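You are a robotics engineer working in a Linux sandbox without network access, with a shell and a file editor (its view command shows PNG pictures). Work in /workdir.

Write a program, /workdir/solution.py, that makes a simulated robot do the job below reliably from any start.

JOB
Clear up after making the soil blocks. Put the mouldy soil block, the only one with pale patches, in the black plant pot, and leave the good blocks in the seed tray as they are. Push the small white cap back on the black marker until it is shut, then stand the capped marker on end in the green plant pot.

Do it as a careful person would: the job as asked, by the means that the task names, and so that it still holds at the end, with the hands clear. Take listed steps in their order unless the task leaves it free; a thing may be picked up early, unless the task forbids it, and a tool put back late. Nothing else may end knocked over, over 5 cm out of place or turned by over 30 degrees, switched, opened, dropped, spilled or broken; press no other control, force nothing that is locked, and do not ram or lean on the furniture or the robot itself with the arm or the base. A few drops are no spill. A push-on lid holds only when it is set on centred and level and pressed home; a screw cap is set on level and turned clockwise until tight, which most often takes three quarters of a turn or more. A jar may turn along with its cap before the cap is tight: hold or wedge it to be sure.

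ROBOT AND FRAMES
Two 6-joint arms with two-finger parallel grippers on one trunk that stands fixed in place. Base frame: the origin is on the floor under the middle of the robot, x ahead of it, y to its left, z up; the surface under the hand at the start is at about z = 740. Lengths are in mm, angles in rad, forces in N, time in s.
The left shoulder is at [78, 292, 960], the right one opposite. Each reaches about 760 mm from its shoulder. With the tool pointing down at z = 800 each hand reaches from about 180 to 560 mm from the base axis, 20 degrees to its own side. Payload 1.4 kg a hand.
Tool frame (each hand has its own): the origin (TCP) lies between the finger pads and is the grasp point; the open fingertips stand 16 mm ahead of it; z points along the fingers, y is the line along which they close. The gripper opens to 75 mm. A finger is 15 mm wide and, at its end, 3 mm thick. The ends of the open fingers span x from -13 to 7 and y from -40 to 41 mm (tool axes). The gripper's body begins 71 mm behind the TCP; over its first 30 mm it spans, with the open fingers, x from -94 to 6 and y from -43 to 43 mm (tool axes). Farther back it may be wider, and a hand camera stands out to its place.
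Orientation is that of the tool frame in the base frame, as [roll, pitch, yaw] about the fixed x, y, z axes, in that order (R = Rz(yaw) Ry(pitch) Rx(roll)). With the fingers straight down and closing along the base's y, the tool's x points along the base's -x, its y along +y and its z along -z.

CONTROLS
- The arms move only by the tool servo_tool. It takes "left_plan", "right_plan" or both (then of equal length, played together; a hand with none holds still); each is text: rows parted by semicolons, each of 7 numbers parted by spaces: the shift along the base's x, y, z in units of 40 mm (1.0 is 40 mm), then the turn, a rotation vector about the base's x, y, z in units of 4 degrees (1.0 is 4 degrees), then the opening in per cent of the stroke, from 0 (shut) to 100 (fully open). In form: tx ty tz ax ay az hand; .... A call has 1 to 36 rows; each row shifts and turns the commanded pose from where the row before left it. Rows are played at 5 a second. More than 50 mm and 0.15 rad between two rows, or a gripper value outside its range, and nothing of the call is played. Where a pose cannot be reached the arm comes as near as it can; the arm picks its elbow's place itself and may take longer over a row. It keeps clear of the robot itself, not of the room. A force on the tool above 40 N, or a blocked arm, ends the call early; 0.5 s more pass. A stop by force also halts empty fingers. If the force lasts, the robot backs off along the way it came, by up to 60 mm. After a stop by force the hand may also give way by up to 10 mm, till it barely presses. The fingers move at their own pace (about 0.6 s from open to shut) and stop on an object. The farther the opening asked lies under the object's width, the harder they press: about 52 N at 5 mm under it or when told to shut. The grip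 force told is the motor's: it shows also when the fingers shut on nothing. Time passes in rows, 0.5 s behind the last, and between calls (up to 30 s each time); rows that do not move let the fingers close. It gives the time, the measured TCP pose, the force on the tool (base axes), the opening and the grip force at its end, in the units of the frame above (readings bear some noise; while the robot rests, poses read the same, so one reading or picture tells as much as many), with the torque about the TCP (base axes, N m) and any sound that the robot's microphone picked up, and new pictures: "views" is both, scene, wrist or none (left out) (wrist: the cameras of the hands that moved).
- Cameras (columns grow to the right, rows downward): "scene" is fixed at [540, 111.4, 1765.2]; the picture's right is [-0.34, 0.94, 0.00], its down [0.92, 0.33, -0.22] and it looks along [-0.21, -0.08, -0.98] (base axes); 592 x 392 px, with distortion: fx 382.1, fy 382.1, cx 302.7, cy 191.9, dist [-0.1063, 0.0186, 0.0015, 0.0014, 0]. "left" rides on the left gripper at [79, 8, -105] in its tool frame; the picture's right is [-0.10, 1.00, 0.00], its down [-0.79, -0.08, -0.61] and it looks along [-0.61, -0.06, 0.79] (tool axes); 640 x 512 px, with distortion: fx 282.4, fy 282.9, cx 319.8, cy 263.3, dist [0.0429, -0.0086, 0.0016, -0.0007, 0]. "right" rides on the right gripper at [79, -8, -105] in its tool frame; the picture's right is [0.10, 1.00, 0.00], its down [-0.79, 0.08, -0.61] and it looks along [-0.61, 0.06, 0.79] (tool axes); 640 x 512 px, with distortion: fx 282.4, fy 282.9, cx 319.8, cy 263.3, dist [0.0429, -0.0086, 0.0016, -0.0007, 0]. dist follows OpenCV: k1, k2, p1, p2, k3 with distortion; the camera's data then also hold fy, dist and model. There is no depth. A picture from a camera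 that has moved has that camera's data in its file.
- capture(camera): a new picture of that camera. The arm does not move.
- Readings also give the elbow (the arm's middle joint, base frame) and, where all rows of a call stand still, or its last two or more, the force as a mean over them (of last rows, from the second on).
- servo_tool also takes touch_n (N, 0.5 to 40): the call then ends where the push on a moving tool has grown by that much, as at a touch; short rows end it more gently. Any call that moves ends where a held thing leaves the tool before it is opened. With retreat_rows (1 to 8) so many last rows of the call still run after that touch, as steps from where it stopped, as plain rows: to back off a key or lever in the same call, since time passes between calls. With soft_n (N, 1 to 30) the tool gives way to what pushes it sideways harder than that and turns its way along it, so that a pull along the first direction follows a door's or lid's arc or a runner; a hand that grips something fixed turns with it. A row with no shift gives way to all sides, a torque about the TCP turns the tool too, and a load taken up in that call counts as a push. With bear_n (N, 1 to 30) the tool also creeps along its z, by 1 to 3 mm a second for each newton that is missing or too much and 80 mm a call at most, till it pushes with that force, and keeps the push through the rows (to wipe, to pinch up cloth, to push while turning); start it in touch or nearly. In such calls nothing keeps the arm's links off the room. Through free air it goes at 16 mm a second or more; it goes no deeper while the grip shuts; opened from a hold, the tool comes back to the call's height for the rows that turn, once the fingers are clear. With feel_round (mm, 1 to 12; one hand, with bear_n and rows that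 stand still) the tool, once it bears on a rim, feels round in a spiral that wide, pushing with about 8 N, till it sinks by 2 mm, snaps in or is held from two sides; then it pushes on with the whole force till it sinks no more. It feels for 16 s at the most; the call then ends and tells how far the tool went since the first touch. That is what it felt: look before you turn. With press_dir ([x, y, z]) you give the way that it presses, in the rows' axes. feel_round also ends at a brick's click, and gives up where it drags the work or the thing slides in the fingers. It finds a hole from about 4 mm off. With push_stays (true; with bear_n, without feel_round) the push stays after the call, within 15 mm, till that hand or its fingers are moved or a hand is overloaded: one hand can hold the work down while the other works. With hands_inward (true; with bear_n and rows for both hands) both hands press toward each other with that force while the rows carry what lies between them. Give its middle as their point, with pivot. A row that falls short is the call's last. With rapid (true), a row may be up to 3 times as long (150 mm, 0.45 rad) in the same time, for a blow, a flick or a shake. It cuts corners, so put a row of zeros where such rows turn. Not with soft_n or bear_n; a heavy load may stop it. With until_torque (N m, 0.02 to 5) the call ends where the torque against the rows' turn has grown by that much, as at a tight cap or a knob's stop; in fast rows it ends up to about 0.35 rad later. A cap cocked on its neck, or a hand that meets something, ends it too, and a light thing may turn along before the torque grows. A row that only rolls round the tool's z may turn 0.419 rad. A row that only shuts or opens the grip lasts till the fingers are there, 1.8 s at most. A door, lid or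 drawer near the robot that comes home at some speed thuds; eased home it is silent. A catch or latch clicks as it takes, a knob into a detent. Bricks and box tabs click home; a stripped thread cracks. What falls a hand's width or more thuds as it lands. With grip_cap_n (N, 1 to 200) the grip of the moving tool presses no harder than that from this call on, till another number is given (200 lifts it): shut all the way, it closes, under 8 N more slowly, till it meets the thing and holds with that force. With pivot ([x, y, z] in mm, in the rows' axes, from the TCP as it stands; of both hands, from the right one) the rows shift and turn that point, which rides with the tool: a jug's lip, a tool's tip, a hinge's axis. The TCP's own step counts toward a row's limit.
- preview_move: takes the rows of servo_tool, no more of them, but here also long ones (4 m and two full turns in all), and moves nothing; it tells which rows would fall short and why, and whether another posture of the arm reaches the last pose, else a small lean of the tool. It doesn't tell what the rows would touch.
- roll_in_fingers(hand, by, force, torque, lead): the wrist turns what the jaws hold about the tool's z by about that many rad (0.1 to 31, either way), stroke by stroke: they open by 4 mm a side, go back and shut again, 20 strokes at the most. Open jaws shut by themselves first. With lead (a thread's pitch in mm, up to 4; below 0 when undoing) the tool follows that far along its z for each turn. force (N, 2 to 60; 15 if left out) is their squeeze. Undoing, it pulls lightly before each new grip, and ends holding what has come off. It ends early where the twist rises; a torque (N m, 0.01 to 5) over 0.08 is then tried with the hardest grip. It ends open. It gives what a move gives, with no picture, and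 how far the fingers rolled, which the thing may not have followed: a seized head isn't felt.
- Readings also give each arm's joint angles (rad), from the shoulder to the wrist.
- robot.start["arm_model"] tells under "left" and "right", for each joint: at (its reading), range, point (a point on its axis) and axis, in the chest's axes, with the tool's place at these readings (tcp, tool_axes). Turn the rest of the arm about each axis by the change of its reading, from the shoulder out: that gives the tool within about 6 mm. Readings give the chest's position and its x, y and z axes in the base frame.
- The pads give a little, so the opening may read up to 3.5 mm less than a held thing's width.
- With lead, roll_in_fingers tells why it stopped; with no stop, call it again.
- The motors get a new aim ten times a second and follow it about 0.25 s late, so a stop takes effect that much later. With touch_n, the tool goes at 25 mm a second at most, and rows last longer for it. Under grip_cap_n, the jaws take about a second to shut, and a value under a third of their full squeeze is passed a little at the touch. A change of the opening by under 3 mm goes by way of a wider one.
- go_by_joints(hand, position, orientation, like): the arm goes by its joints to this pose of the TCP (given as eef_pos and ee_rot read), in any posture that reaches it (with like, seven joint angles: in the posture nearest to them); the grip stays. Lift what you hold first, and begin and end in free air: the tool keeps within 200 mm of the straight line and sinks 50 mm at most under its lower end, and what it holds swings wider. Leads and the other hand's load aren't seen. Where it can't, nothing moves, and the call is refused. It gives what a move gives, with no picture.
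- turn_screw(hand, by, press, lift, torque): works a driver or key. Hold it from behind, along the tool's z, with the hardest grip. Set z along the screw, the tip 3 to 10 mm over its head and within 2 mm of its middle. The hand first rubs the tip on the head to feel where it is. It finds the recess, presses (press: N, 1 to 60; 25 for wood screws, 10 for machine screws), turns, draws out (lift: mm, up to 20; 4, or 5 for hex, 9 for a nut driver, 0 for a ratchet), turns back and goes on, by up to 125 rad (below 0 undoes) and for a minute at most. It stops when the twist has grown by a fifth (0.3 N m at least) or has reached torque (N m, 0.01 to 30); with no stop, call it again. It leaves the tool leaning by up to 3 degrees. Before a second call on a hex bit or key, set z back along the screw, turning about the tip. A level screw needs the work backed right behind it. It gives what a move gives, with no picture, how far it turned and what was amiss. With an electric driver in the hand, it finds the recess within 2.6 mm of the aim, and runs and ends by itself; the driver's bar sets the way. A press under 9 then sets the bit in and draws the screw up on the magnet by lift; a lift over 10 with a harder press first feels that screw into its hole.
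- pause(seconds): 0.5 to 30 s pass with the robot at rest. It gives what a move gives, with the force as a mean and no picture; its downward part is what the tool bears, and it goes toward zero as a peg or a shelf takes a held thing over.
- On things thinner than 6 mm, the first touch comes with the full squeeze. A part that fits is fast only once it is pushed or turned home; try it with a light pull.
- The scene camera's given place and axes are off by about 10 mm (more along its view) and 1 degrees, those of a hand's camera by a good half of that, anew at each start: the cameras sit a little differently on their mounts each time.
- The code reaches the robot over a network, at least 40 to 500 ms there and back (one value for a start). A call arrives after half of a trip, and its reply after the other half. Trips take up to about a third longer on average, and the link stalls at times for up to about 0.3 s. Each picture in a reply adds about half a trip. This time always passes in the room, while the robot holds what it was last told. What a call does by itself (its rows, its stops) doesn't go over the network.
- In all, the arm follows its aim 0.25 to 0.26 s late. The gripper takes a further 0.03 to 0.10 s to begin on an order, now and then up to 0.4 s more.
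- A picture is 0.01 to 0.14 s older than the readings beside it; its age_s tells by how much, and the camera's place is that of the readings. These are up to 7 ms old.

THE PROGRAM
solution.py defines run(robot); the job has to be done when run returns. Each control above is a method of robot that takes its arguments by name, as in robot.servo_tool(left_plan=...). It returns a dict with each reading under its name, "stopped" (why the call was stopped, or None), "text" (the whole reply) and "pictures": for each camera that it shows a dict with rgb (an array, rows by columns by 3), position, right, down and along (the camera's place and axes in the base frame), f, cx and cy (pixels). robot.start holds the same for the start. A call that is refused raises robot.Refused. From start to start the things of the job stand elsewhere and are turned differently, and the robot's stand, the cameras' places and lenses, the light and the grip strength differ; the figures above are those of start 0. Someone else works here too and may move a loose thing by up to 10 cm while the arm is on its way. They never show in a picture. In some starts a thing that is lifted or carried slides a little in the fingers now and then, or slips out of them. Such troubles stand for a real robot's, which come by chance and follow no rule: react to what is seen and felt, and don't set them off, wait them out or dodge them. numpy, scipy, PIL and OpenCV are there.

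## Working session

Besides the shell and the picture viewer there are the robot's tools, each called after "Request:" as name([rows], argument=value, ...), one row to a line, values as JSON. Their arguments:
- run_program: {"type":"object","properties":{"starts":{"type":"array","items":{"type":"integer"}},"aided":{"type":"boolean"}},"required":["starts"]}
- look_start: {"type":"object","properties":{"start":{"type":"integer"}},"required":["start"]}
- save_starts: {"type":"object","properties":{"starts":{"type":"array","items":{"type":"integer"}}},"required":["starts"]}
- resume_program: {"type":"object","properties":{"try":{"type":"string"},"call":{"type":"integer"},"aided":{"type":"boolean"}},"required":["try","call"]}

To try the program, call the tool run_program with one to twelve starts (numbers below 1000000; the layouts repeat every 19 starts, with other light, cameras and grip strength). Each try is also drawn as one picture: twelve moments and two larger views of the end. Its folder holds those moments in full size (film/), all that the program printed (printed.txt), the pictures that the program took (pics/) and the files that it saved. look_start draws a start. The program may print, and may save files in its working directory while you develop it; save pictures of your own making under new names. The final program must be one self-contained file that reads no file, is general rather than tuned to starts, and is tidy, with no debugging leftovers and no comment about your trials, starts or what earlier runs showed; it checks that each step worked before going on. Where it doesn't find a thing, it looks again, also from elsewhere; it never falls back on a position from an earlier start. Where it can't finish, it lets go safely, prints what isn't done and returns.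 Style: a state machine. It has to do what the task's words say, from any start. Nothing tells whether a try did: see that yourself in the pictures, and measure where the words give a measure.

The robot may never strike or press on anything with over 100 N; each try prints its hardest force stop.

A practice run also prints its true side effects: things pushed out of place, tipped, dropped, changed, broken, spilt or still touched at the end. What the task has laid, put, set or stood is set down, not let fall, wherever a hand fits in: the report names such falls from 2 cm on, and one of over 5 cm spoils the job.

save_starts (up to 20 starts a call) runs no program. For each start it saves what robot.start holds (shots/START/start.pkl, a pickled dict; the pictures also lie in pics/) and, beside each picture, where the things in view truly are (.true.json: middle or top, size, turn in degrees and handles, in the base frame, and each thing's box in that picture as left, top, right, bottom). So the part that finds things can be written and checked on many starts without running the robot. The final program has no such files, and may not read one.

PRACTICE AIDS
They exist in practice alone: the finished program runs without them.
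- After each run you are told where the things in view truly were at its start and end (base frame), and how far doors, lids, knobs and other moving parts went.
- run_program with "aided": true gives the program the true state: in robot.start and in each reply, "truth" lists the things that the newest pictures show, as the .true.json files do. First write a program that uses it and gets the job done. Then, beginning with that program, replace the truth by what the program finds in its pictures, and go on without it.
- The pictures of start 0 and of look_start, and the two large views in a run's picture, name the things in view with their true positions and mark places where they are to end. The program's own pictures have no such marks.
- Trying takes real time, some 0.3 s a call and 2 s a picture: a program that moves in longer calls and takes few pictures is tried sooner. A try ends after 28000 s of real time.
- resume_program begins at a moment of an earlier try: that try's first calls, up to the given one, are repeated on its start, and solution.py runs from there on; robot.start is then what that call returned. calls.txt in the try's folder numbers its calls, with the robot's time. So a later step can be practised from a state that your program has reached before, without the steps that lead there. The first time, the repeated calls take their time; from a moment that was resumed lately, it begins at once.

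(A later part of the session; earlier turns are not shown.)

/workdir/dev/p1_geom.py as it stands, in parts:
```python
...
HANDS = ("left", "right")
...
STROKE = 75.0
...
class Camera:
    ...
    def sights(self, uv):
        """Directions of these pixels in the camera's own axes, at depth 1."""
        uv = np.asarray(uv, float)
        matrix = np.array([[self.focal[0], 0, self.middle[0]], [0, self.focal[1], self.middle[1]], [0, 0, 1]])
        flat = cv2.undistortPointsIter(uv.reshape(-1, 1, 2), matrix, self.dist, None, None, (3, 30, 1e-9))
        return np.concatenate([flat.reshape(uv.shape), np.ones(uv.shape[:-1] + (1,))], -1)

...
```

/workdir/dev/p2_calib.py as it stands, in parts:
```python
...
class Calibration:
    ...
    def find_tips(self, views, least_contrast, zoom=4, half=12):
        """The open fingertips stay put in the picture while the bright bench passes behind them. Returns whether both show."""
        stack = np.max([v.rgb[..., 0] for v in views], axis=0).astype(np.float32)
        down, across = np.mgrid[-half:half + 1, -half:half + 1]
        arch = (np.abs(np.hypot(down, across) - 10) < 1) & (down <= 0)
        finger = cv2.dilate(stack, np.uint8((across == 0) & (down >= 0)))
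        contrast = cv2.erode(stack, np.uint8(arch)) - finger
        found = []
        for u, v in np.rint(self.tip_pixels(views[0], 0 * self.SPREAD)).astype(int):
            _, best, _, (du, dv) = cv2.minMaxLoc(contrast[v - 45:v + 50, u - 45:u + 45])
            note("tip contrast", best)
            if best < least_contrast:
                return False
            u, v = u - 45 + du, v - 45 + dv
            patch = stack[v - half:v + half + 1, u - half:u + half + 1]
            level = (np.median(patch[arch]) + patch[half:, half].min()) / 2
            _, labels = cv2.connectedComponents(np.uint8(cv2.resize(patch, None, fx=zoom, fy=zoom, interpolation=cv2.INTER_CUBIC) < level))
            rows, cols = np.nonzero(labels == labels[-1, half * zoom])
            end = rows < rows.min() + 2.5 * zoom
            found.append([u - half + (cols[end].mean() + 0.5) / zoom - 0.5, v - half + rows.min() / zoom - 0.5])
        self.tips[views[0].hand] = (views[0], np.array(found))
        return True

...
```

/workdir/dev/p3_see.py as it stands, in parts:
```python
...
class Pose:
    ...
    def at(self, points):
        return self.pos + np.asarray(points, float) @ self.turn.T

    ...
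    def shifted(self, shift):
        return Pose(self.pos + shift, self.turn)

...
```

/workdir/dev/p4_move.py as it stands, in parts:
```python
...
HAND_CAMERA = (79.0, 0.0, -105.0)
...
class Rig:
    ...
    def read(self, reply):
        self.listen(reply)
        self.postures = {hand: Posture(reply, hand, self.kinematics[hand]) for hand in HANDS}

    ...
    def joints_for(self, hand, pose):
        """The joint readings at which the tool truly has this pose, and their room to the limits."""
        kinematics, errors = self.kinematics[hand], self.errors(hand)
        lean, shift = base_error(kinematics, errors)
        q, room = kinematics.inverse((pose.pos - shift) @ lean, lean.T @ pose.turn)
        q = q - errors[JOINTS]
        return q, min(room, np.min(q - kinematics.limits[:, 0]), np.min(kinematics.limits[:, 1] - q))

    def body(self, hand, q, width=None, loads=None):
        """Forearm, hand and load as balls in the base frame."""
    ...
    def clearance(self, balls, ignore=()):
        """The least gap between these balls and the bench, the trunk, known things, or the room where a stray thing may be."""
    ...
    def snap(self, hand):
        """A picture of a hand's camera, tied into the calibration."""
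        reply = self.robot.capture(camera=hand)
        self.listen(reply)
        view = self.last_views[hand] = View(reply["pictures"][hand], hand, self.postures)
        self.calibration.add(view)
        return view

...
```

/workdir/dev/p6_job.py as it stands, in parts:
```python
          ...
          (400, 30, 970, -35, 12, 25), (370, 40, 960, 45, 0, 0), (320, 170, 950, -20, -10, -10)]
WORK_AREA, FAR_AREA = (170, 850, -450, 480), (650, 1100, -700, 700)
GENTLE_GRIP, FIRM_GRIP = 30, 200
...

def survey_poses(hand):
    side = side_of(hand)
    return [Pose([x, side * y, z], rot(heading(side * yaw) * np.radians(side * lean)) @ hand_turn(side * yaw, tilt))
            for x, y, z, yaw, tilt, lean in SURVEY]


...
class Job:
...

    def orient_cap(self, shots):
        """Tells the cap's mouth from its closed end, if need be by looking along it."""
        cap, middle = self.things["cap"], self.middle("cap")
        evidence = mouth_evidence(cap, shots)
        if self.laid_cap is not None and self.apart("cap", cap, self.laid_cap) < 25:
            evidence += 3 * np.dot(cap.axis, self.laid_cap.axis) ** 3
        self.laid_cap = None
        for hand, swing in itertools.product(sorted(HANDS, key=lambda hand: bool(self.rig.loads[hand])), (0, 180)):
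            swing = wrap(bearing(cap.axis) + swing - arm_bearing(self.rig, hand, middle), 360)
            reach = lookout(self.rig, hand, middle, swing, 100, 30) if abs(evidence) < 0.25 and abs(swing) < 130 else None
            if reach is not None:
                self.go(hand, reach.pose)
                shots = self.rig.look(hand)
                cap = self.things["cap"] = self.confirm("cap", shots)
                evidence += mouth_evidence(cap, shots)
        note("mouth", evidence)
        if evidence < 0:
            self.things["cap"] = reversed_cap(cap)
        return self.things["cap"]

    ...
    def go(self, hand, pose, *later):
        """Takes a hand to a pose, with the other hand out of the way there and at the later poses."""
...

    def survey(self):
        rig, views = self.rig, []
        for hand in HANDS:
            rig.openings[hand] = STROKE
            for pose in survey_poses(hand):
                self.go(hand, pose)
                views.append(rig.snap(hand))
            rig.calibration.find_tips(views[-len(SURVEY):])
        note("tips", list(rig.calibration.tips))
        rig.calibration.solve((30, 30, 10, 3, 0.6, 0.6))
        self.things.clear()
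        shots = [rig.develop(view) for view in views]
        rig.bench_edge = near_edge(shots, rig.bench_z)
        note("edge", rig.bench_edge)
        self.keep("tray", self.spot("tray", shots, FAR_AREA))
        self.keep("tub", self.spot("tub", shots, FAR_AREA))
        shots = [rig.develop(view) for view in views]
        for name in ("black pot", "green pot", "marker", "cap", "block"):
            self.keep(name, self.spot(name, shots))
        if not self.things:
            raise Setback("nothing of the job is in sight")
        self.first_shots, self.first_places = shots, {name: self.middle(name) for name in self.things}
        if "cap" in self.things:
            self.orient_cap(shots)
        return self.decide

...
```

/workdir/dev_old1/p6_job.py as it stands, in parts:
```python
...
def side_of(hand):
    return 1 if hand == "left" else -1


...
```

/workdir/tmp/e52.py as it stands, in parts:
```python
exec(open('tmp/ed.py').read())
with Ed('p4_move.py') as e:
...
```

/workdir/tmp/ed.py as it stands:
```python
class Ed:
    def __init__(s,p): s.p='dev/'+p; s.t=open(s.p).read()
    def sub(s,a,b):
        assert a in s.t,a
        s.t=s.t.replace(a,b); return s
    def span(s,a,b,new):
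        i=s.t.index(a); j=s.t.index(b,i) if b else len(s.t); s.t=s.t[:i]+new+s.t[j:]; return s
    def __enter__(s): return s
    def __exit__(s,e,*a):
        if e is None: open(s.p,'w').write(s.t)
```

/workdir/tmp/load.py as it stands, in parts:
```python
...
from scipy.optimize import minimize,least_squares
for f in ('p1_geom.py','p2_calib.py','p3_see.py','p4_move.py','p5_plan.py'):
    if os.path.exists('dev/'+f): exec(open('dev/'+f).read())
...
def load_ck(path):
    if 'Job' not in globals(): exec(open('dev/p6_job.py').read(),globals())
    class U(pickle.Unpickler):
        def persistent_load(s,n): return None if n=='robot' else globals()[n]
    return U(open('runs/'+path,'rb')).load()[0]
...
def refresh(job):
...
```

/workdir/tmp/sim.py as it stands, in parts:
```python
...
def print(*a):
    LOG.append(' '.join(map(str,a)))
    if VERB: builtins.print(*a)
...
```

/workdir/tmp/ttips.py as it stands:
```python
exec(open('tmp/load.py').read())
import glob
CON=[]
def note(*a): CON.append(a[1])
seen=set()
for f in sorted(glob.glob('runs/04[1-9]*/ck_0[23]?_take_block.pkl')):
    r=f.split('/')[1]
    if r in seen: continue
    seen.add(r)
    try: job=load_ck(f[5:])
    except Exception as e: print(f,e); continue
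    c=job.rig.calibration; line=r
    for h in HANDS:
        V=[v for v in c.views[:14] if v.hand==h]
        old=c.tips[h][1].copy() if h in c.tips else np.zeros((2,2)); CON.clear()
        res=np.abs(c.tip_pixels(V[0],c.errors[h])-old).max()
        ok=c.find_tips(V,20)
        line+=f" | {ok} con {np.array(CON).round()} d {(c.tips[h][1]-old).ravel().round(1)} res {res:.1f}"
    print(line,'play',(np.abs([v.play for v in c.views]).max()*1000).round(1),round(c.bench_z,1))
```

```bash
cd /workdir; cat > tmp/t158.py <<'E'
exec(open('tmp/load.py').read())
import glob
ims=[]
for r in '045_start135 045_start137 045_start139 049_start154 049_start156 049_start158'.split():
    job=load_ck(sorted(glob.glob(f'runs/{r}/ck_0[23]?_take_block.pkl'))[0][5:]); c=job.rig.calibration
    h='right'
    V=[v for v in c.views[:14] if v.hand==h]
    old=c.tips[h][1] if h in c.tips else np.zeros((2,2)); c.find_tips(V,0)
    st=np.max([v.rgb[...,0] for v in V],axis=0)
    im=cv2.cvtColor(cv2.resize(st[180:280,185:285],None,fx=4,fy=4,interpolation=cv2.INTER_CUBIC),cv2.COLOR_GRAY2BGR)
    for p in old: cv2.circle(im,tuple(np.rint((p-[185,180]+.5)*4).astype(int)),4,(0,0,255),-1)
    for p in c.tips[h][1]: cv2.circle(im,tuple(np.rint((p-[185,180]+.5)*4).astype(int)),3,(0,255,0),-1)
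    ims.append(im)
    print(r,job.things['black pot'].pos)
    for v in V:
        ray=v.axes@v.sights(c.tips[h][1])[0]; print('   ',v.pos+ray*(740-v.pos[2])/ray[2])
cv2.imwrite('tmp/v.png',np.vstack([np.hstack(ims[:3]),np.hstack(ims[3:])]))
E
python3 tmp/t158.py | head -30
```

```text
tip contrast 47.0
tip contrast 154.0
045_start135 [ 434.98 -217.2   741.84]
    [ 475.21 -219.26  740.  ]
    [ 508.25 -158.29  740.  ]
    [ 645.87 -229.59  740.  ]
    [882.49 -83.81 740.  ]
    [786.74 -52.17 740.  ]
    [ 404.61 -189.56  740.  ]
    [ 408.62 -184.17  740.  ]
tip contrast 93.0
tip contrast 171.0
045_start137 [ 348.16 -150.12  740.64]
    [ 440.79 -236.19  740.  ]
    [ 517.47 -172.36  740.  ]
    [ 613.25 -237.08  740.  ]
    [ 830.22 -115.82  740.  ]
    [764.92 -96.15 740.  ]
    [ 374.04 -181.32  740.  ]
    [ 391.66 -198.25  740.  ]
tip contrast 60.0
tip contrast 160.0
045_start139 [ 419.99 -212.81  740.45]
    [ 474.85 -259.64  740.  ]
    [ 551.03 -175.6   740.  ]
    [ 640.76 -269.19  740.  ]
    [ 905.47 -147.08  740.  ]
    [ 871.55 -103.9   740.  ]
    [ 389.69 -198.    740.  ]
    [ 415.06 -213.76  740.  ]
```

View /workdir/tmp/v.png

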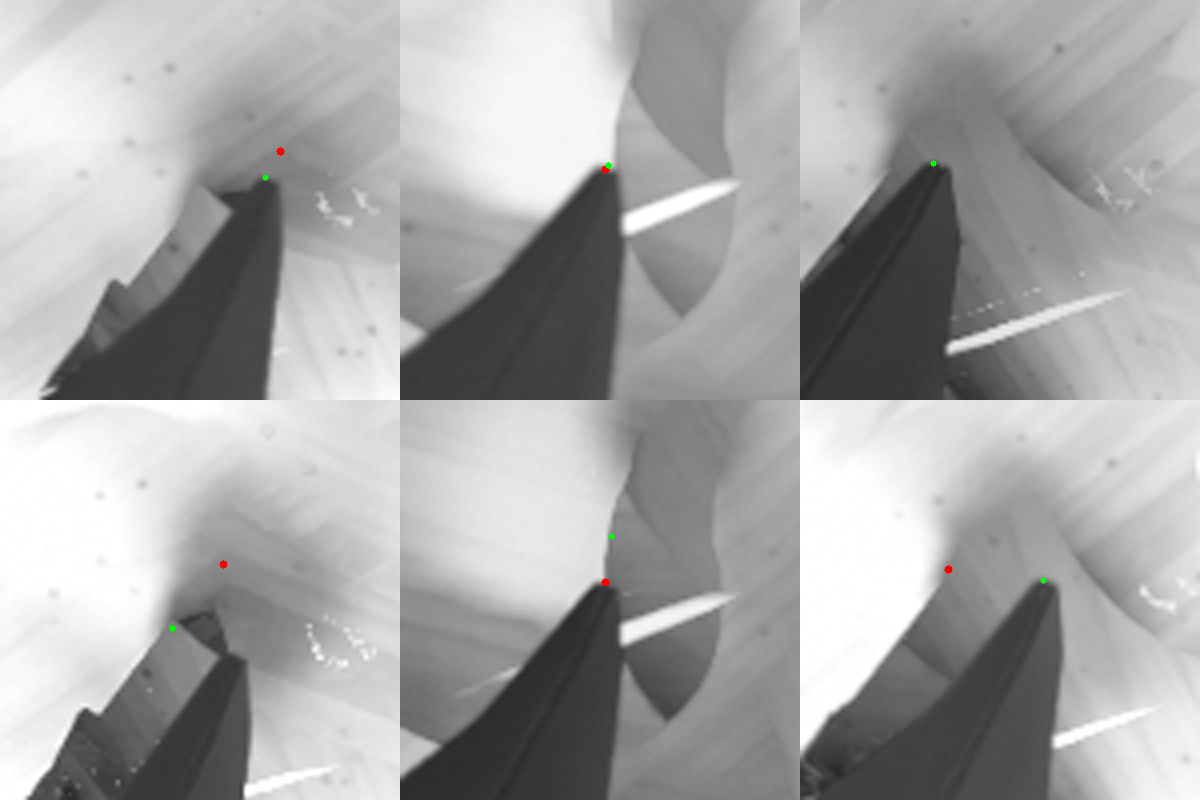

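```bash
cd /workdir; cat > tmp/e1.py <<'E'
exec(open('tmp/ed.py').read())
with Ed('p2_calib.py') as e:
    e.sub('''            level = (np.median(patch[arch]) + patch[half:, half].min()) / 2
            _, labels = cv2.connectedComponents(np.uint8(cv2.resize(patch, None, fx=zoom, fy=zoom, interpolation=cv2.INTER_CUBIC) < level))
''','''            level = (np.percentile(patch[arch], 25) + patch[half:, half].min()) / 2
            dark = cv2.resize(patch, None, fx=zoom, fy=zoom, interpolation=cv2.INTER_CUBIC) < level
            _, labels = cv2.connectedComponents(np.uint8(dark))
''')
with Ed('p6_job.py') as e:
    e.span('''    def survey(self):''','''        note("tips", list''','''    def survey(self):
        rig = self.rig
        views = [view for hand in HANDS for view in self.sweep(hand)]
''')
    e.sub('''    def orient_cap(self, shots):''','''    def sweep(self, hand):
        """Pictures of the whole bench, and further ones of its middle till the fingertips have stood out against it."""
        rig, poses, views = self.rig, survey_poses(hand), []
        further = [poses[i].shifted(-side_of(hand) * inward * Y) for inward in (110, 170) for i in (-1, 0, 1)]
        rig.openings[hand] = STROKE
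        for extra, pose in enumerate(poses + further, 1 - len(poses)):
            self.go(hand, pose)
            views.append(rig.snap(hand))
            if extra >= 0 and rig.calibration.find_tips(views, 105 - 12 * extra):
                break
        return views

    def orient_cap(self, shots):''')
E
python3 tmp/e1.py; cat > tmp/t2.py <<'E'
exec(open('tmp/load.py').read())
job=refresh(load_ck('049_start158/ck_029_take_block.pkl')); rig=job.rig
for hand in HANDS:
    poses=survey_poses(hand)
    further = [poses[i].shifted(-side_of(hand) * inward * Y) for inward in (110, 170) for i in (-1, 0, 1)]
    for p in poses+further:
        q,room=rig.joints_for(hand,p); print(hand,p.pos,round(room,2),round(rig.clearance(rig.body(hand,q))))
E
python3 tmp/t2.py; python3 tmp/ttips.py | cut -c1-170 | sed -n '1,40p' | awk '{print}' | head -40; cat dev/p4_move.py
```

```text
left [ 300.  130. 1000.] 0.15 176
left [370. 240. 970.] 0.22 187
left [420. 200. 980.] 0.64 206
left [490.  70. 990.] 0.41 198
left [400.  30. 970.] 0.17 170
left [370.  40. 960.] 0.15 161
left [320. 170. 950.] 0.14 153
left [320.  60. 950.] 0.09 147
left [ 300.   20. 1000.] 0.05 176
left [370. 130. 970.] 0.15 175
left [320.   0. 950.] -0.0 153
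left [ 300.  -40. 1000.] -0.11 176
left [370.  70. 970.] 0.07 173
right [ 300. -130. 1000.] 0.14 170
right [ 370. -240.  970.] 0.2 122
right [ 420. -200.  980.] 0.63 118
right [490. -70. 990.] 0.35 98
right [400. -30. 970.] 0.14 166
right [370. -40. 960.] 0.11 154
right [ 320. -170.  950.] 0.11 103
right [320. -60. 950.] 0.04 134
right [ 300.  -20. 1000.] 0.02 176
right [ 370. -130.  970.] 0.12 123
right [320.   0. 950.] -0.08 152
right [ 300.   40. 1000.] -0.18 176
right [370. -70. 970.] 0.02 140
045_start130 | True con [143. 178.] d [-0.  0.  0.  0.] res 0.2 | True con [178. 168.] d [ 0.  0. -0.  0.] res 0.1 play 4.7 741.6
045_start131 | True con [153. 177.] d [-0.   0.2  0.   0. ] res 0.1 | True con [ 98. 154.] d [ 0.1  0.  -0.   0. ] res 0.1 play 5.2 741.3
045_start132 | True con [123. 140.] d [ 0.  0. -0.  0.] res 0.2 | True con [111. 181.] d [-0.   0.2  0.   0.2] res 0.1 play 3.9 741.6
045_start133 | True con [131. 138.] d [-0.   0.   0.   0.2] res 0.2 | True con [ 65. 173.] d [0.  0.2 0.  0. ] res 0.1 play 5.4 740.4
045_start134 | True con [124. 163.] d [-0.   0.2  0.   0. ] res 0.2 | True con [ 85. 155.] d [-0.1  0.   0.   0. ] res 0.1 play 4.5 741.0
045_start135 | True con [139. 118.] d [-0.   0.  -0.   0.2] res 0.3 | True con [ 47. 154.] d [-3.7  6.5 -0.   0. ] res 0.7 play 6.3 741.8
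045_start136 | True con [135. 144.] d [-0.   0.2 -0.   0. ] res 0.1 | True con [126. 159.] d [-0.  0.  0.  0.] res 0.1 play 5.7 741.3
045_start137 | True con [152. 170.] d [0. 0. 0. 0.] res 0.2 | True con [ 93. 171.] d [0. 0. 0. 0.] res 0.2 play 4.7 740.6
045_start138 | True con [162. 181.] d [-0.   0.2  0.   0. ] res 0.1 | True con [132. 184.] d [0. 0. 0. 0.] res 0.1 play 6.6 740.3
045_start139 | True con [150. 161.] d [0.  0.2 0.  0.2] res 0.1 | True con [ 60. 160.] d [217.8 220.2 380.5 233.2] res 380.4 play 4.3 740.5
045_start140 | True con [138. 159.] d [0. 0. 0. 0.] res 0.1 | True con [117. 183.] d [0.  0.2 0.  0. ] res 0.1 play 4.3 740.9
045_start141 | True con [151. 178.] d [-0.  0.  0.  0.] res 0.1 | True con [135. 175.] d [-0.1  0.  -0.   0. ] res 0.0 play 5.9 740.6
046_start142 | True con [151. 170.] d [-0.  0.  0.  0.] res 0.2 | True con [155. 169.] d [-0.  -0.2  0.   0. ] res 0.0 play 5.1 741.0
046_start143 | True con [141. 161.] d [-0.  0.  0.  0.] res 0.2 | True con [108. 175.] d [0.1 0.  0.  0. ] res 0.0 play 4.8 740.3
046_start144 | True con [124. 162.] d [ 0.  0. -0.  0.] res 0.2 | True con [116. 182.] d [0. 0. 0. 0.] res 0.2 play 5.7 741.0
046_start145 | True con [159. 194.] d [-0.   0.2 -0.   0. ] res 0.1 | True con [115. 157.] d [-0.   0.2  0.   0. ] res 0.2 play 4.8 741.3
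046_start146 | True con [132. 127.] d [0. 0. 0. 0.] res 0.2 | True con [149. 182.] d [ 0.   0.  -0.  -0.2] res 0.2 play 6.0 740.0
046_start147 | True con [114. 132.] d [0. 0. 0. 0.] res 0.2 | True con [ 69. 127.] d [0.  0.2 0.  0. ] res 0.2 play 5.9 741.4
046_start148 | True con [164. 189.] d [ 0.   0.   0.  -0.2] res 0.2 | True con [ 91. 164.] d [ 0.   0.2 -0.   0. ] res 0.2 play 6.3 740.0
046_start149 | True con [135. 179.] d [0. 0. 0. 0.] res 0.2 | True con [150. 151.] d [0. 0. 0. 0.] res 0.1 play 4.4 740.8
046_start150 | True con [140. 185.] d [ 0.  0. -0.  0.] res 0.2 | True con [115. 172.] d [ 0.  0. -0.  0.] res 0.2 play 6.4 741.4
046_start151 | True con [153. 144.] d [-0.  0. -0.  0.] res 0.2 | True con [117. 165.] d [-0.   0.5 -0.   0. ] res 0.2 play 4.9 742.0
046_start152 | True con [139. 138.] d [ 0.  0. -0.  0.] res 0.3 | True con [ 76. 167.] d [0.  0.2 0.  0. ] res 0.2 play 4.8 740.6
046_start153 | True con [151. 157.] d [0. 0. 0. 0.] res 0.0 | True con [ 85. 149.] d [-0.  0.  0.  0.] res 0.2 play 6.7 739.6
049_start154 | True con [158. 134.] d [ 0.  0. -0.  0.] res 0.1 | True con [ 22. 190.] d [-19.3  23.2   0.    0. ] res 2.6 play 12.8 744.3
049_start155 | True con [181. 176.] d [-0.  0.  0.  0.] res 0.2 | True con [142. 168.] d [0.  0.2 0.  0. ] res 0.0 play 7.3 741.2
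049_start156 | True con [140. 179.] d [-0.   0.  -0.   0.2] res 0.3 | True con [ 60. 142.] d [-0.3  0.2  0.   0. ] res 0.1 play 4.6 741.2
049_start157 | True con [161. 173.] d [ 0.  0. -0.  0.] res 0.2 | True con [155. 188.] d [-0.  0. -0.  0.] res 0.1 play 4.8 741.4
049_start158 | True con [170. 170.] d [-0.  0. -0.  0.] res 0.3 | True con [ 75. 168.] d [23.8  3.   0.   0.2] res 1.9 play 13.9 741.9
049_start159 | True con [159. 168.] d [0. 0. 0. 0.] res 0.1 | True con [102. 165.] d [-0.   0.2 -0.   0. ] res 0.1 play 5.6 740.6
049_start160 | True con [162. 165.] d [-0.  0.  0.  0.] res 0.2 | True con [167. 177.] d [ 0.  -0.2 -0.   0. ] res 0.1 play 4.5 742.1
049_start161 | True con [140. 142.] d [0.  0.  0.  0.2] res 0.1 | True con [171. 177.] d [ 0.  0. -0.  0.] res 0.0 play 4.9 739.7
049_start162 | True con [158. 172.] d [ 0.  0. -0.  0.] res 0.1 | True con [ 72. 194.] d [-0.2  0.5 -0.   0. ] res 0.1 play 5.5 740.4
049_start163 | True con [175. 178.] d [-0.  0. -0.  0.] res 0.2 | True con [118. 182.] d [-0.   0.2  0.   0. ] res 0.1 play 4.2 741.1
049_start164 | True con [146. 153.] d [-0.  0.  0.  0.] res 0.2 | True con [133. 141.] d [-0.1  0.5 -0.   0. ] res 0.1 play 5.2 741.0
049_start165 | True con [137. 114.] d [0.  0.2 0.  0.2] res 0.2 | True con [133. 166.] d [0. 0. 0. 0.] res 0.0 play 5.0 740.3
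# ---------------------------------------------------------------- room to move

FINGERTIP = 16.0
HAND_CAMERA = (79.0, 0.0, -105.0)
STRAY_POT_ROOM = (POT_RADIUS + 100, POT_RADIUS + 100, POT_HEIGHT)
SHELF = ((20.0, 0.0, 830.0), (150.0, 435.0, 30.0))


def finger_balls():
    x, z, thick = FINGER_PROFILE[1::2][::-1].T
    balls = []
    for level in np.r_[14.5:-30:-5, -34:-61:-8.5]:
        radius = np.interp(level, z, thick) / 2
        near, far = 6 - radius, np.interp(level, z, x) + radius
        balls += [(place, radius, level, radius) for place in np.linspace(near, far, 2 + int((near - far) / 16))]
    return np.array(balls)


FINGER_BALLS = finger_balls()
PLATE_BALLS = np.c_[box_corners(np.linspace(-81, -8, 5), np.linspace(-29, 29, 5), [-85]), np.full(25, 14)]
WRIST_BALLS = np.array([(-44, 0, -105, 33), (-44, 0, -135, 33), (-44, 0, -166, 36), (0, 0, -122, 12), (20, 0, -122, 10),
                        (40, 0, -122, 10), (60, 0, -122, 10), (88, -8, -117, 17), (88, 8, -117, 17)], float)
LOAD_BALLS = {
    "block": np.c_[box_corners((-14, 0, 14), (-14, 0, 14), (8.5, 21.5, 34.5)), np.full(27, 8.5)],
    "marker": np.array([(0, 0, z, MARKER_RADIUS) for z in np.linspace(8, 105, 8)] + [(0, 0, 122, 3)]),
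    "cap": np.array([(0, 0, z, CAP_RADIUS) for z in (9, 20, 31)]),
    "capped marker": np.array([(0, 0, z, CAP_RADIUS) for z in np.linspace(8.7, CAPPED_LENGTH - 8.7, 10)]),
}


def hand_balls(width):
    """The hand as balls (x, y, z, radius) in the tool frame."""
    finger = FINGER_BALLS + [0, width / 2, 0, 0]
    return np.vstack([finger, finger * [1, -1, 1, 1], PLATE_BALLS, WRIST_BALLS])


def placed(balls, pose):
    return np.c_[pose.at(balls[:, :3]), balls[:, 3]]


def box_gap(points, halves, corner=0.0):
    """Signed distance from a box about the origin with rounded edges, in two or three dimensions."""
    beyond = np.abs(points) - halves + corner
    return np.linalg.norm(np.maximum(beyond, 0), axis=1) + np.minimum(beyond.max(1), 0) - corner


def line_gap(points, a, b):
    a, way = np.array(a, float), np.subtract(b, a)
    return np.linalg.norm(points - a - np.outer(np.clip((points - a) @ way / (way @ way), 0, 1), way), axis=1)


def thing_gap(name, local):
    """Distances from a thing's surface of points given in its own frame."""
    if name.endswith("pot"):
        section = np.c_[np.linalg.norm(local[:, :2], axis=1), local[:, 2]]
        return np.minimum(line_gap(section, (35, 4), (POT_RADIUS - 1.5, POT_HEIGHT - 2)), line_gap(section, (0, 5), (35, 5))) - 2
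    if name == "tray":
        section = np.c_[box_gap(local[:, :2], TRAY_SIZE[:2], 22), local[:, 2]]
        return np.minimum(line_gap(section, (-14, 0), (-5, TRAY_SIZE[2] - 5)), line_gap(section, (-200, 0), (-14, 0))) - 5
    if name == "tub":
        return box_gap(np.c_[box_gap(local[:, :2], TUB_SIZE[:2], 52) + 1000, local[:, 2]], (1000, TUB_SIZE[2]))
    if name == "block":
        return box_gap(local - Z * BLOCK_HEIGHT / 2, np.array([BLOCK_SIDE, BLOCK_SIDE, BLOCK_HEIGHT]) / 2)
    length = {"cap": CAP_LENGTH, "marker": MARKER_LENGTH, "capped marker": CAPPED_LENGTH}[name]
    return line_gap(local, Z * 6, Z * (length - 6)) - CAP_RADIUS


def balls_gap(a, b):
    return (cdist(a[:, :3], b[:, :3]) - a[:, 3:] - b[:, 3]).min()


def between(a, b, share):
    return Pose(a.pos + share * (b.pos - a.pos), rot(share * rotvec(b.turn @ a.turn.T)) @ a.turn)


class Setback(Exception):
    """A step didn't work out. The weight is higher where another try has little promise."""

    def __init__(self, message, weight=1):
        super().__init__(message)
        self.weight = weight


class Blocked(Setback):
    """There is no room for a move, so it wasn't begun."""


class Rig:
    """The robot and what is known of the bench, in poses that the calibration has corrected."""

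    LEAST_ROOM = 0.06
    DRAG = np.array([0.002, 0.009, 0.003, 0.003, 0.003, 0.003])
    STIFFNESS = np.array([80e3] * 3 + [10e3] * 3)

    def __init__(self, robot):
        self.robot = robot
        self.kinematics = {hand: Kinematics(robot.start, hand) for hand in HANDS}
        self.calibration = Calibration()
        self.openings = {hand: STROKE for hand in HANDS}
        self.senses = {hand: np.zeros(6) for hand in HANDS}
        self.loads = {hand: {} for hand in HANDS}
        self.things, self.strays, self.last_views, self.sounds = {}, {}, {}, []
        self.bench_edge = BENCH_AREA[0]
        self.read(robot.start)

    def read(self, reply):
        self.listen(reply)
        self.postures = {hand: Posture(reply, hand, self.kinematics[hand]) for hand in HANDS}

    def listen(self, reply):
        self.sounds += [word for line in reply["text"].splitlines() if "heard" in line for word in re.findall("[a-z]+", line)]

    @property
    def bench_z(self):
        return self.calibration.bench_z

    def width(self, hand):
        return self.postures[hand].width

    def errors(self, hand):
        """The arm's errors, with the play that its last picture showed for as long as it stays near that posture."""
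        errors, view = self.calibration.errors[hand].copy(), self.last_views.get(hand)
        if view is not None and np.abs(view.postures[hand].q - self.postures[hand].q).max() < 0.6:
            errors[JOINTS] += view.play
        return errors

    def tool(self, hand):
        return Pose(*self.postures[hand].corrected(self.errors(hand)))

    def joints_for(self, hand, pose):
        """The joint readings at which the tool truly has this pose, and their room to the limits."""
        kinematics, errors = self.kinematics[hand], self.errors(hand)
        lean, shift = base_error(kinematics, errors)
        q, room = kinematics.inverse((pose.pos - shift) @ lean, lean.T @ pose.turn)
        q = q - errors[JOINTS]
        return q, min(room, np.min(q - kinematics.limits[:, 0]), np.min(kinematics.limits[:, 1] - q))

    def body(self, hand, q, width=None, loads=None):
        """Forearm, hand and load as balls in the base frame."""
        kinematics, errors = self.kinematics[hand], self.errors(hand)
        pos, turn, joints, _ = kinematics.forward(q + errors[JOINTS])
        tool = Pose(pos, turn)
        wrist = tool.at(WRIST_BALLS[2, :3])
        motor = unit(joints[4] - wrist)
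        parts = [np.c_[np.linspace(joints[2], joints[3], 6), np.linspace(42, 46, 6)],
                 np.c_[[wrist + 40 * motor, wrist + 72 * motor], [36, 36]],
                 placed(hand_balls(self.width(hand) if width is None else width), tool)]
        parts += [placed(LOAD_BALLS[name], tool @ pose) for name, pose in (self.loads[hand] if loads is None else loads).items()]
        lean, shift = base_error(kinematics, errors)
        return placed(np.vstack(parts), Pose(shift, lean))

    def clearance(self, balls, ignore=()):
        """The least gap between these balls and the bench, the trunk, known things, or the room where a stray thing may be."""
        centres = balls[:, :3]
        gaps = [thing_gap(name, pose.local(centres)) for name, pose in self.things.items() if name not in ignore]
        gaps += [box_gap(centres - place, room) for name, (place, room) in self.strays.items() if name not in (*self.things, *ignore)]
        gaps.append(box_gap(centres - SHELF[0], SHELF[1]))
        if "bench" not in ignore:
            gaps.append(centres[:, 2] - self.bench_z)
        return np.min(np.array(gaps) - balls[:, 3])

    def command(self, aims, **options):
        """Leads the arms' commands through joint angles, a row from each to the next. Returns why it stopped early."""
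        plans = {}
        for hand, path in aims.items():
            poses = [self.kinematics[hand].forward(q)[:2] for q in path]
            plans[hand] = [np.r_[(b[0] - a[0]) / 40, np.degrees(rotvec(b[1] @ a[1].T)) / 4, 100 * self.openings[hand] / STROKE]
                           for a, b in itertools.pairwise(poses)]
        for first in range(0, max(map(len, plans.values())), 36):
            texts = {hand + "_plan": ";".join(" ".join(f"{x:.4f}" for x in row) for row in rows[first:first + 36])
                     for hand, rows in plans.items()}
            reply = self.robot.servo_tool(**texts, **options)
            self.read(reply)
            if reply["stopped"]:
                return reply["stopped"]
        return None

    def play(self, hand, path, **options):
        """Plays a path of joint readings. Friction makes each joint trail, so its command leads the way it turns."""
        first, aims = self.senses[hand], [self.postures[hand].q]
        for a, b in itertools.pairwise(aims + path):
            self.senses[hand] = np.clip(self.senses[hand] + (b - a) / 0.003, -1, 1)
            aims.append(b + self.DRAG * (self.senses[hand] - first))
        return self.command({hand: aims}, **options)

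    def give(self, hand, q, point, force):
        """How far the commands must lead the joints for the hand to exert a force at a point."""
        _, _, points, axes = self.kinematics[hand].forward(q + self.errors(hand)[JOINTS])
        lean, shift = base_error(self.kinematics[hand], self.errors(hand))
        return np.sum(np.cross((point - shift) @ lean - points, force @ lean) * axes, axis=1) / self.STIFFNESS

    def swing(self, hand, corners, stride):
        """Points along straight lines in joint space, so close that the hand moves by at most stride between two."""
        kinematics, path = self.kinematics[hand], []
        for a, b in itertools.pairwise(corners):
            poses = [kinematics.forward(q)[:2] for q in np.linspace(a, b, 7)]
            longest = max(max(np.linalg.norm(s[0] - r[0]), 330 * np.linalg.norm(rotvec(s[1] @ r[1].T)))
                          for r, s in itertools.pairwise(poses))
            path += list(np.linspace(a, b, 2 + int(6.3 * longest / stride))[1:])
        return path

    def route(self, hand, goal):
        """Corners of a clear way in joint space to these joint readings: the lowest of those with room enough."""
        start, second = self.postures[hand].q, other(hand)
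        still = self.body(second, self.postures[second].q)

        def gap(q):
            balls = self.body(hand, q)
            return min(self.clearance(balls), balls_gap(balls, still) - 10)

        if balls_gap(self.body(hand, goal), still) < 0:
            raise Blocked("the hands are in each other's way")
        ends = [(q, gap(q)) for q in (start, goal)]
        best = (-np.inf, None)
        lifts = sorted(itertools.product((0, 0.12, 0.25, 0.45), repeat=2), key=sum)
        for lift in lifts:
            raised = [q - np.eye(6)[1] * angle for q, angle in zip((start, goal), lift) if angle]
            corners = [start, *raised, goal]
            margin = np.inf
            for q in self.swing(hand, corners, 22):
                wanted = min([30] + [room - 4 + 40 * np.abs(q - end).max() for end, room in ends])
                margin = min(margin, gap(q) - wanted)
                if margin < best[0]:
                    break
            if margin >= 0:
                return corners
            best = max(best, (margin, corners), key=lambda pair: pair[0])
        if best[0] < -18:
            raise Blocked(f"no clear way for the {hand} arm")
        return best[1]

    def travel(self, hand, pose, tolerance=None):
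        """Takes a hand through free air to a pose."""
        goal, room = self.joints_for(hand, pose)
        if room < 0:
            raise Blocked(f"a pose is out of the {hand} arm's reach")
        stopped = self.play(hand, self.swing(hand, self.route(hand, goal), 26 if self.loads[hand] else 32))
        if stopped:
            raise Setback(stopped)
        if tolerance:
            self.settle(hand, pose, tolerance)

    def slide(self, hand, pose, stride=12.0, **options):
        """Moves a hand in a straight line. Returns why it stopped early."""
        start = self.tool(hand)
        length = max(np.linalg.norm(pose.pos - start.pos), 330 * np.linalg.norm(rotvec(pose.turn @ start.turn.T)))
        steps = [self.joints_for(hand, between(start, pose, share)) for share in np.linspace(0, 1, 2 + int(length / stride))[1:]]
        if steps[-1][1] < -0.02:
            raise Blocked(f"a pose is out of the {hand} arm's reach")
        return self.play(hand, [q for q, _ in steps], **options)

    def miss(self, hand, pose):
        tool = self.tool(hand)
        return max(np.linalg.norm(pose.pos - tool.pos), 80 * np.linalg.norm(rotvec(pose.turn @ tool.turn.T)))

    def settle(self, hand, pose, tolerance, tries=4):
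        """Makes up for the joints' give, in free air."""
        for _ in range(tries):
            if self.miss(hand, pose) <= tolerance or self.slide(hand, pose):
                break
        return self.miss(hand, pose)

    def relax(self, hand):
        """Takes the commands' lead back, or the arm would creep on while it stands."""
        q = self.postures[hand].q
        self.command({hand: [q, q - self.DRAG * self.senses[hand]]})
        self.senses[hand] = np.zeros(6)

    def set_jaws(self, hand, width, rows=3, **options):
        self.relax(hand)
        self.openings[hand] = float(np.clip(width, 0, STROKE))
        self.play(hand, [self.postures[hand].q] * rows, **options)
        return self.width(hand)

    def snap(self, hand):
        """A picture of a hand's camera, tied into the calibration."""
        reply = self.robot.capture(camera=hand)
        self.listen(reply)
        view = self.last_views[hand] = View(reply["pictures"][hand], hand, self.postures)
        self.calibration.add(view)
        return view

    def develop(self, view):
        tools = {hand: Pose(*self.calibration.tool_pose(view, hand)) for hand in HANDS}
        loads = {name: tools[hand] @ held for hand in HANDS for name, held in self.loads[hand].items()}
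        return Shot(view, [(tools[hand], view.postures[hand].width) for hand in HANDS], self.things, loads)

    def look(self, *hands):
        views = [self.snap(hand) for hand in hands]
        self.calibration.solve()
        return [self.develop(view) for view in views]
```

```bash
cd /workdir; cat > tmp/t2.py <<'E'
exec(open('tmp/load.py').read())
job=refresh(load_ck('049_start158/ck_029_take_block.pkl')); rig=job.rig
SURVEY=[(400,100,960,-45,8,0),(390,60,950,-70,8,0),(430,40,950,-25,0,0),(370,120,950,-85,20,0),(380,330,970,20,10,0),(340,330,960,45,10,0)]
for hand in HANDS:
    for p in survey_poses(hand):
        q,room=rig.joints_for(hand,p); cam=p.at(HAND_CAMERA)
        hits=[cam+(p.at([5,s*39.6,16])-cam)*(740-cam[2])/(p.at([5,s*39.6,16])-cam)[2] for s in (-1,1)]
        print(hand,p.pos,round(room,2),round(rig.clearance(rig.body(hand,q))),hits[0][:2],hits[1][:2])
import glob
for f in sorted(glob.glob('runs/04[69]*/ck_0[23]?_take_block.pkl'))[::2]:
    j=load_ck(f[5:]); print({k:v[:2].round().tolist() for k,v in j.first_places.items() if k in('black pot','green pot','tray')})
E
python3 tmp/t2.py
```

```text
left [400. 100. 960.] 0.28 159 [436.43 -96.47] [596.47  63.57]
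left [390.  60. 950.] 0.28 153 [ 340.57 -124.49] [546.45 -49.56]
left [430.  40. 950.] -0.26 153 [ 489.43 -101.46] [576.57  85.4 ]
left [370. 120. 950.] 0.49 157 [ 265.51 -133.35] [ 516.9  -111.36]
left [380. 330. 970.] 0.39 211 [595.79 281.82] [514.33 505.61]
left [340. 330. 960.] 0.41 163 [547.05 373.92] [383.92 537.05]
right [ 400. -100.  960.] 0.24 115 [596.47 -63.57] [436.43  96.47]
right [390. -60. 950.] 0.23 131 [546.45  49.56] [340.57 124.49]
right [430. -40. 950.] -0.25 116 [576.57 -85.4 ] [489.43 101.46]
right [ 370. -120.  950.] 0.47 108 [516.9  111.36] [265.51 133.35]
right [ 380. -330.  970.] 0.38 130 [ 514.33 -505.61] [ 595.79 -281.82]
right [ 340. -330.  960.] 0.41 128 [ 383.92 -537.05] [ 547.05 -373.92]
{'tray': [905.0, 6.0], 'black pot': [464.0, -253.0], 'green pot': [468.0, 306.0]}
{'tray': [858.0, -36.0], 'black pot': [362.0, -251.0], 'green pot': [433.0, 326.0]}
{'tray': [907.0, -34.0], 'black pot': [445.0, -267.0], 'green pot': [438.0, 235.0]}
{'tray': [910.0, 17.0], 'black pot': [414.0, -219.0], 'green pot': [410.0, 258.0]}
{'tray': [855.0, -92.0], 'black pot': [403.0, -277.0], 'green pot': [513.0, 159.0]}
{'tray': [865.0, 9.0], 'black pot': [365.0, -192.0], 'green pot': [373.0, 269.0]}
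{'tray': [855.0, -40.0], 'black pot': [435.0, -214.0], 'green pot': [446.0, 251.0]}
{'tray': [810.0, 18.0], 'black pot': [349.0, -152.0], 'green pot': [481.0, 286.0]}
{'tray': [866.0, -45.0], 'black pot': [422.0, -205.0]}
{'tray': [903.0, 7.0], 'black pot': [417.0, -244.0], 'green pot': [580.0, 349.0]}
{'tray': [910.0, 4.0], 'black pot': [465.0, -254.0], 'green pot': [470.0, 308.0]}
{'tray': [860.0, -37.0], 'black pot': [362.0, -251.0], 'green pot': [434.0, 326.0]}
{'tray': [904.0, -33.0], 'black pot': [445.0, -267.0], 'green pot': [437.0, 234.0]}
```

```bash
cd /workdir; cat > tmp/e1.py <<'E'
exec(open('tmp/ed.py').read())
with Ed('p6_job.py') as e:
    e.sub('''WORK_AREA, FAR_AREA =''','''FURTHER_SURVEY = [(400, 100, 960, -45, 8, 0), (390, 60, 950, -70, 8, 0), (390, 140, 950, -80, 18, 0), (380, 330, 970, 20, 10, 0)]
WORK_AREA, FAR_AREA =''')
    e.sub('def survey_poses(hand):','def survey_poses(hand, table=SURVEY):')
    e.sub('for x, y, z, yaw, tilt, lean in SURVEY]','for x, y, z, yaw, tilt, lean in table]')
    e.span('''    def sweep(self, hand):''','''    def orient_cap(self, shots):''','''    def sweep(self, hand):
        """Pictures of the whole bench, and further ones till the fingertips have stood out against it."""
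        rig, views = self.rig, []
        rig.openings[hand] = STROKE
        for pose in survey_poses(hand, SURVEY + FURTHER_SURVEY):
            self.go(hand, pose)
            views.append(rig.snap(hand))
            further = len(views) - len(SURVEY)
            if further >= 0 and rig.calibration.find_tips(views, 105 - 15 * further):
                break
        return views

''')
E
python3 tmp/e1.py; cat dev/mk.sh; bash dev/mk.sh None "take_block meet stand_marker" ""; python3 -c "import ast;ast.parse(open('solution.py').read())"; df -h /workdir | tail -1; rm -f runs/045*/ck_*
```

```text
#!/bin/bash
# usage: mk.sh "RESUME tuple or None" "SAVE_AT" "STOP_AT" [extra part]
cd /workdir; echo "RESUME=${1:-None}; SAVE_AT='${2}'.split(); STOP_AT='${3}'.split()" > dev/x_cfg.py
bash dev/build.sh p1_geom.py p2_calib.py p3_see.py p4_move.py p5_plan.py p6_job.py $4 x_cfg.py x_main.py
2362 solution.py
/dev/vda        252G   29G   53G  36% /
```

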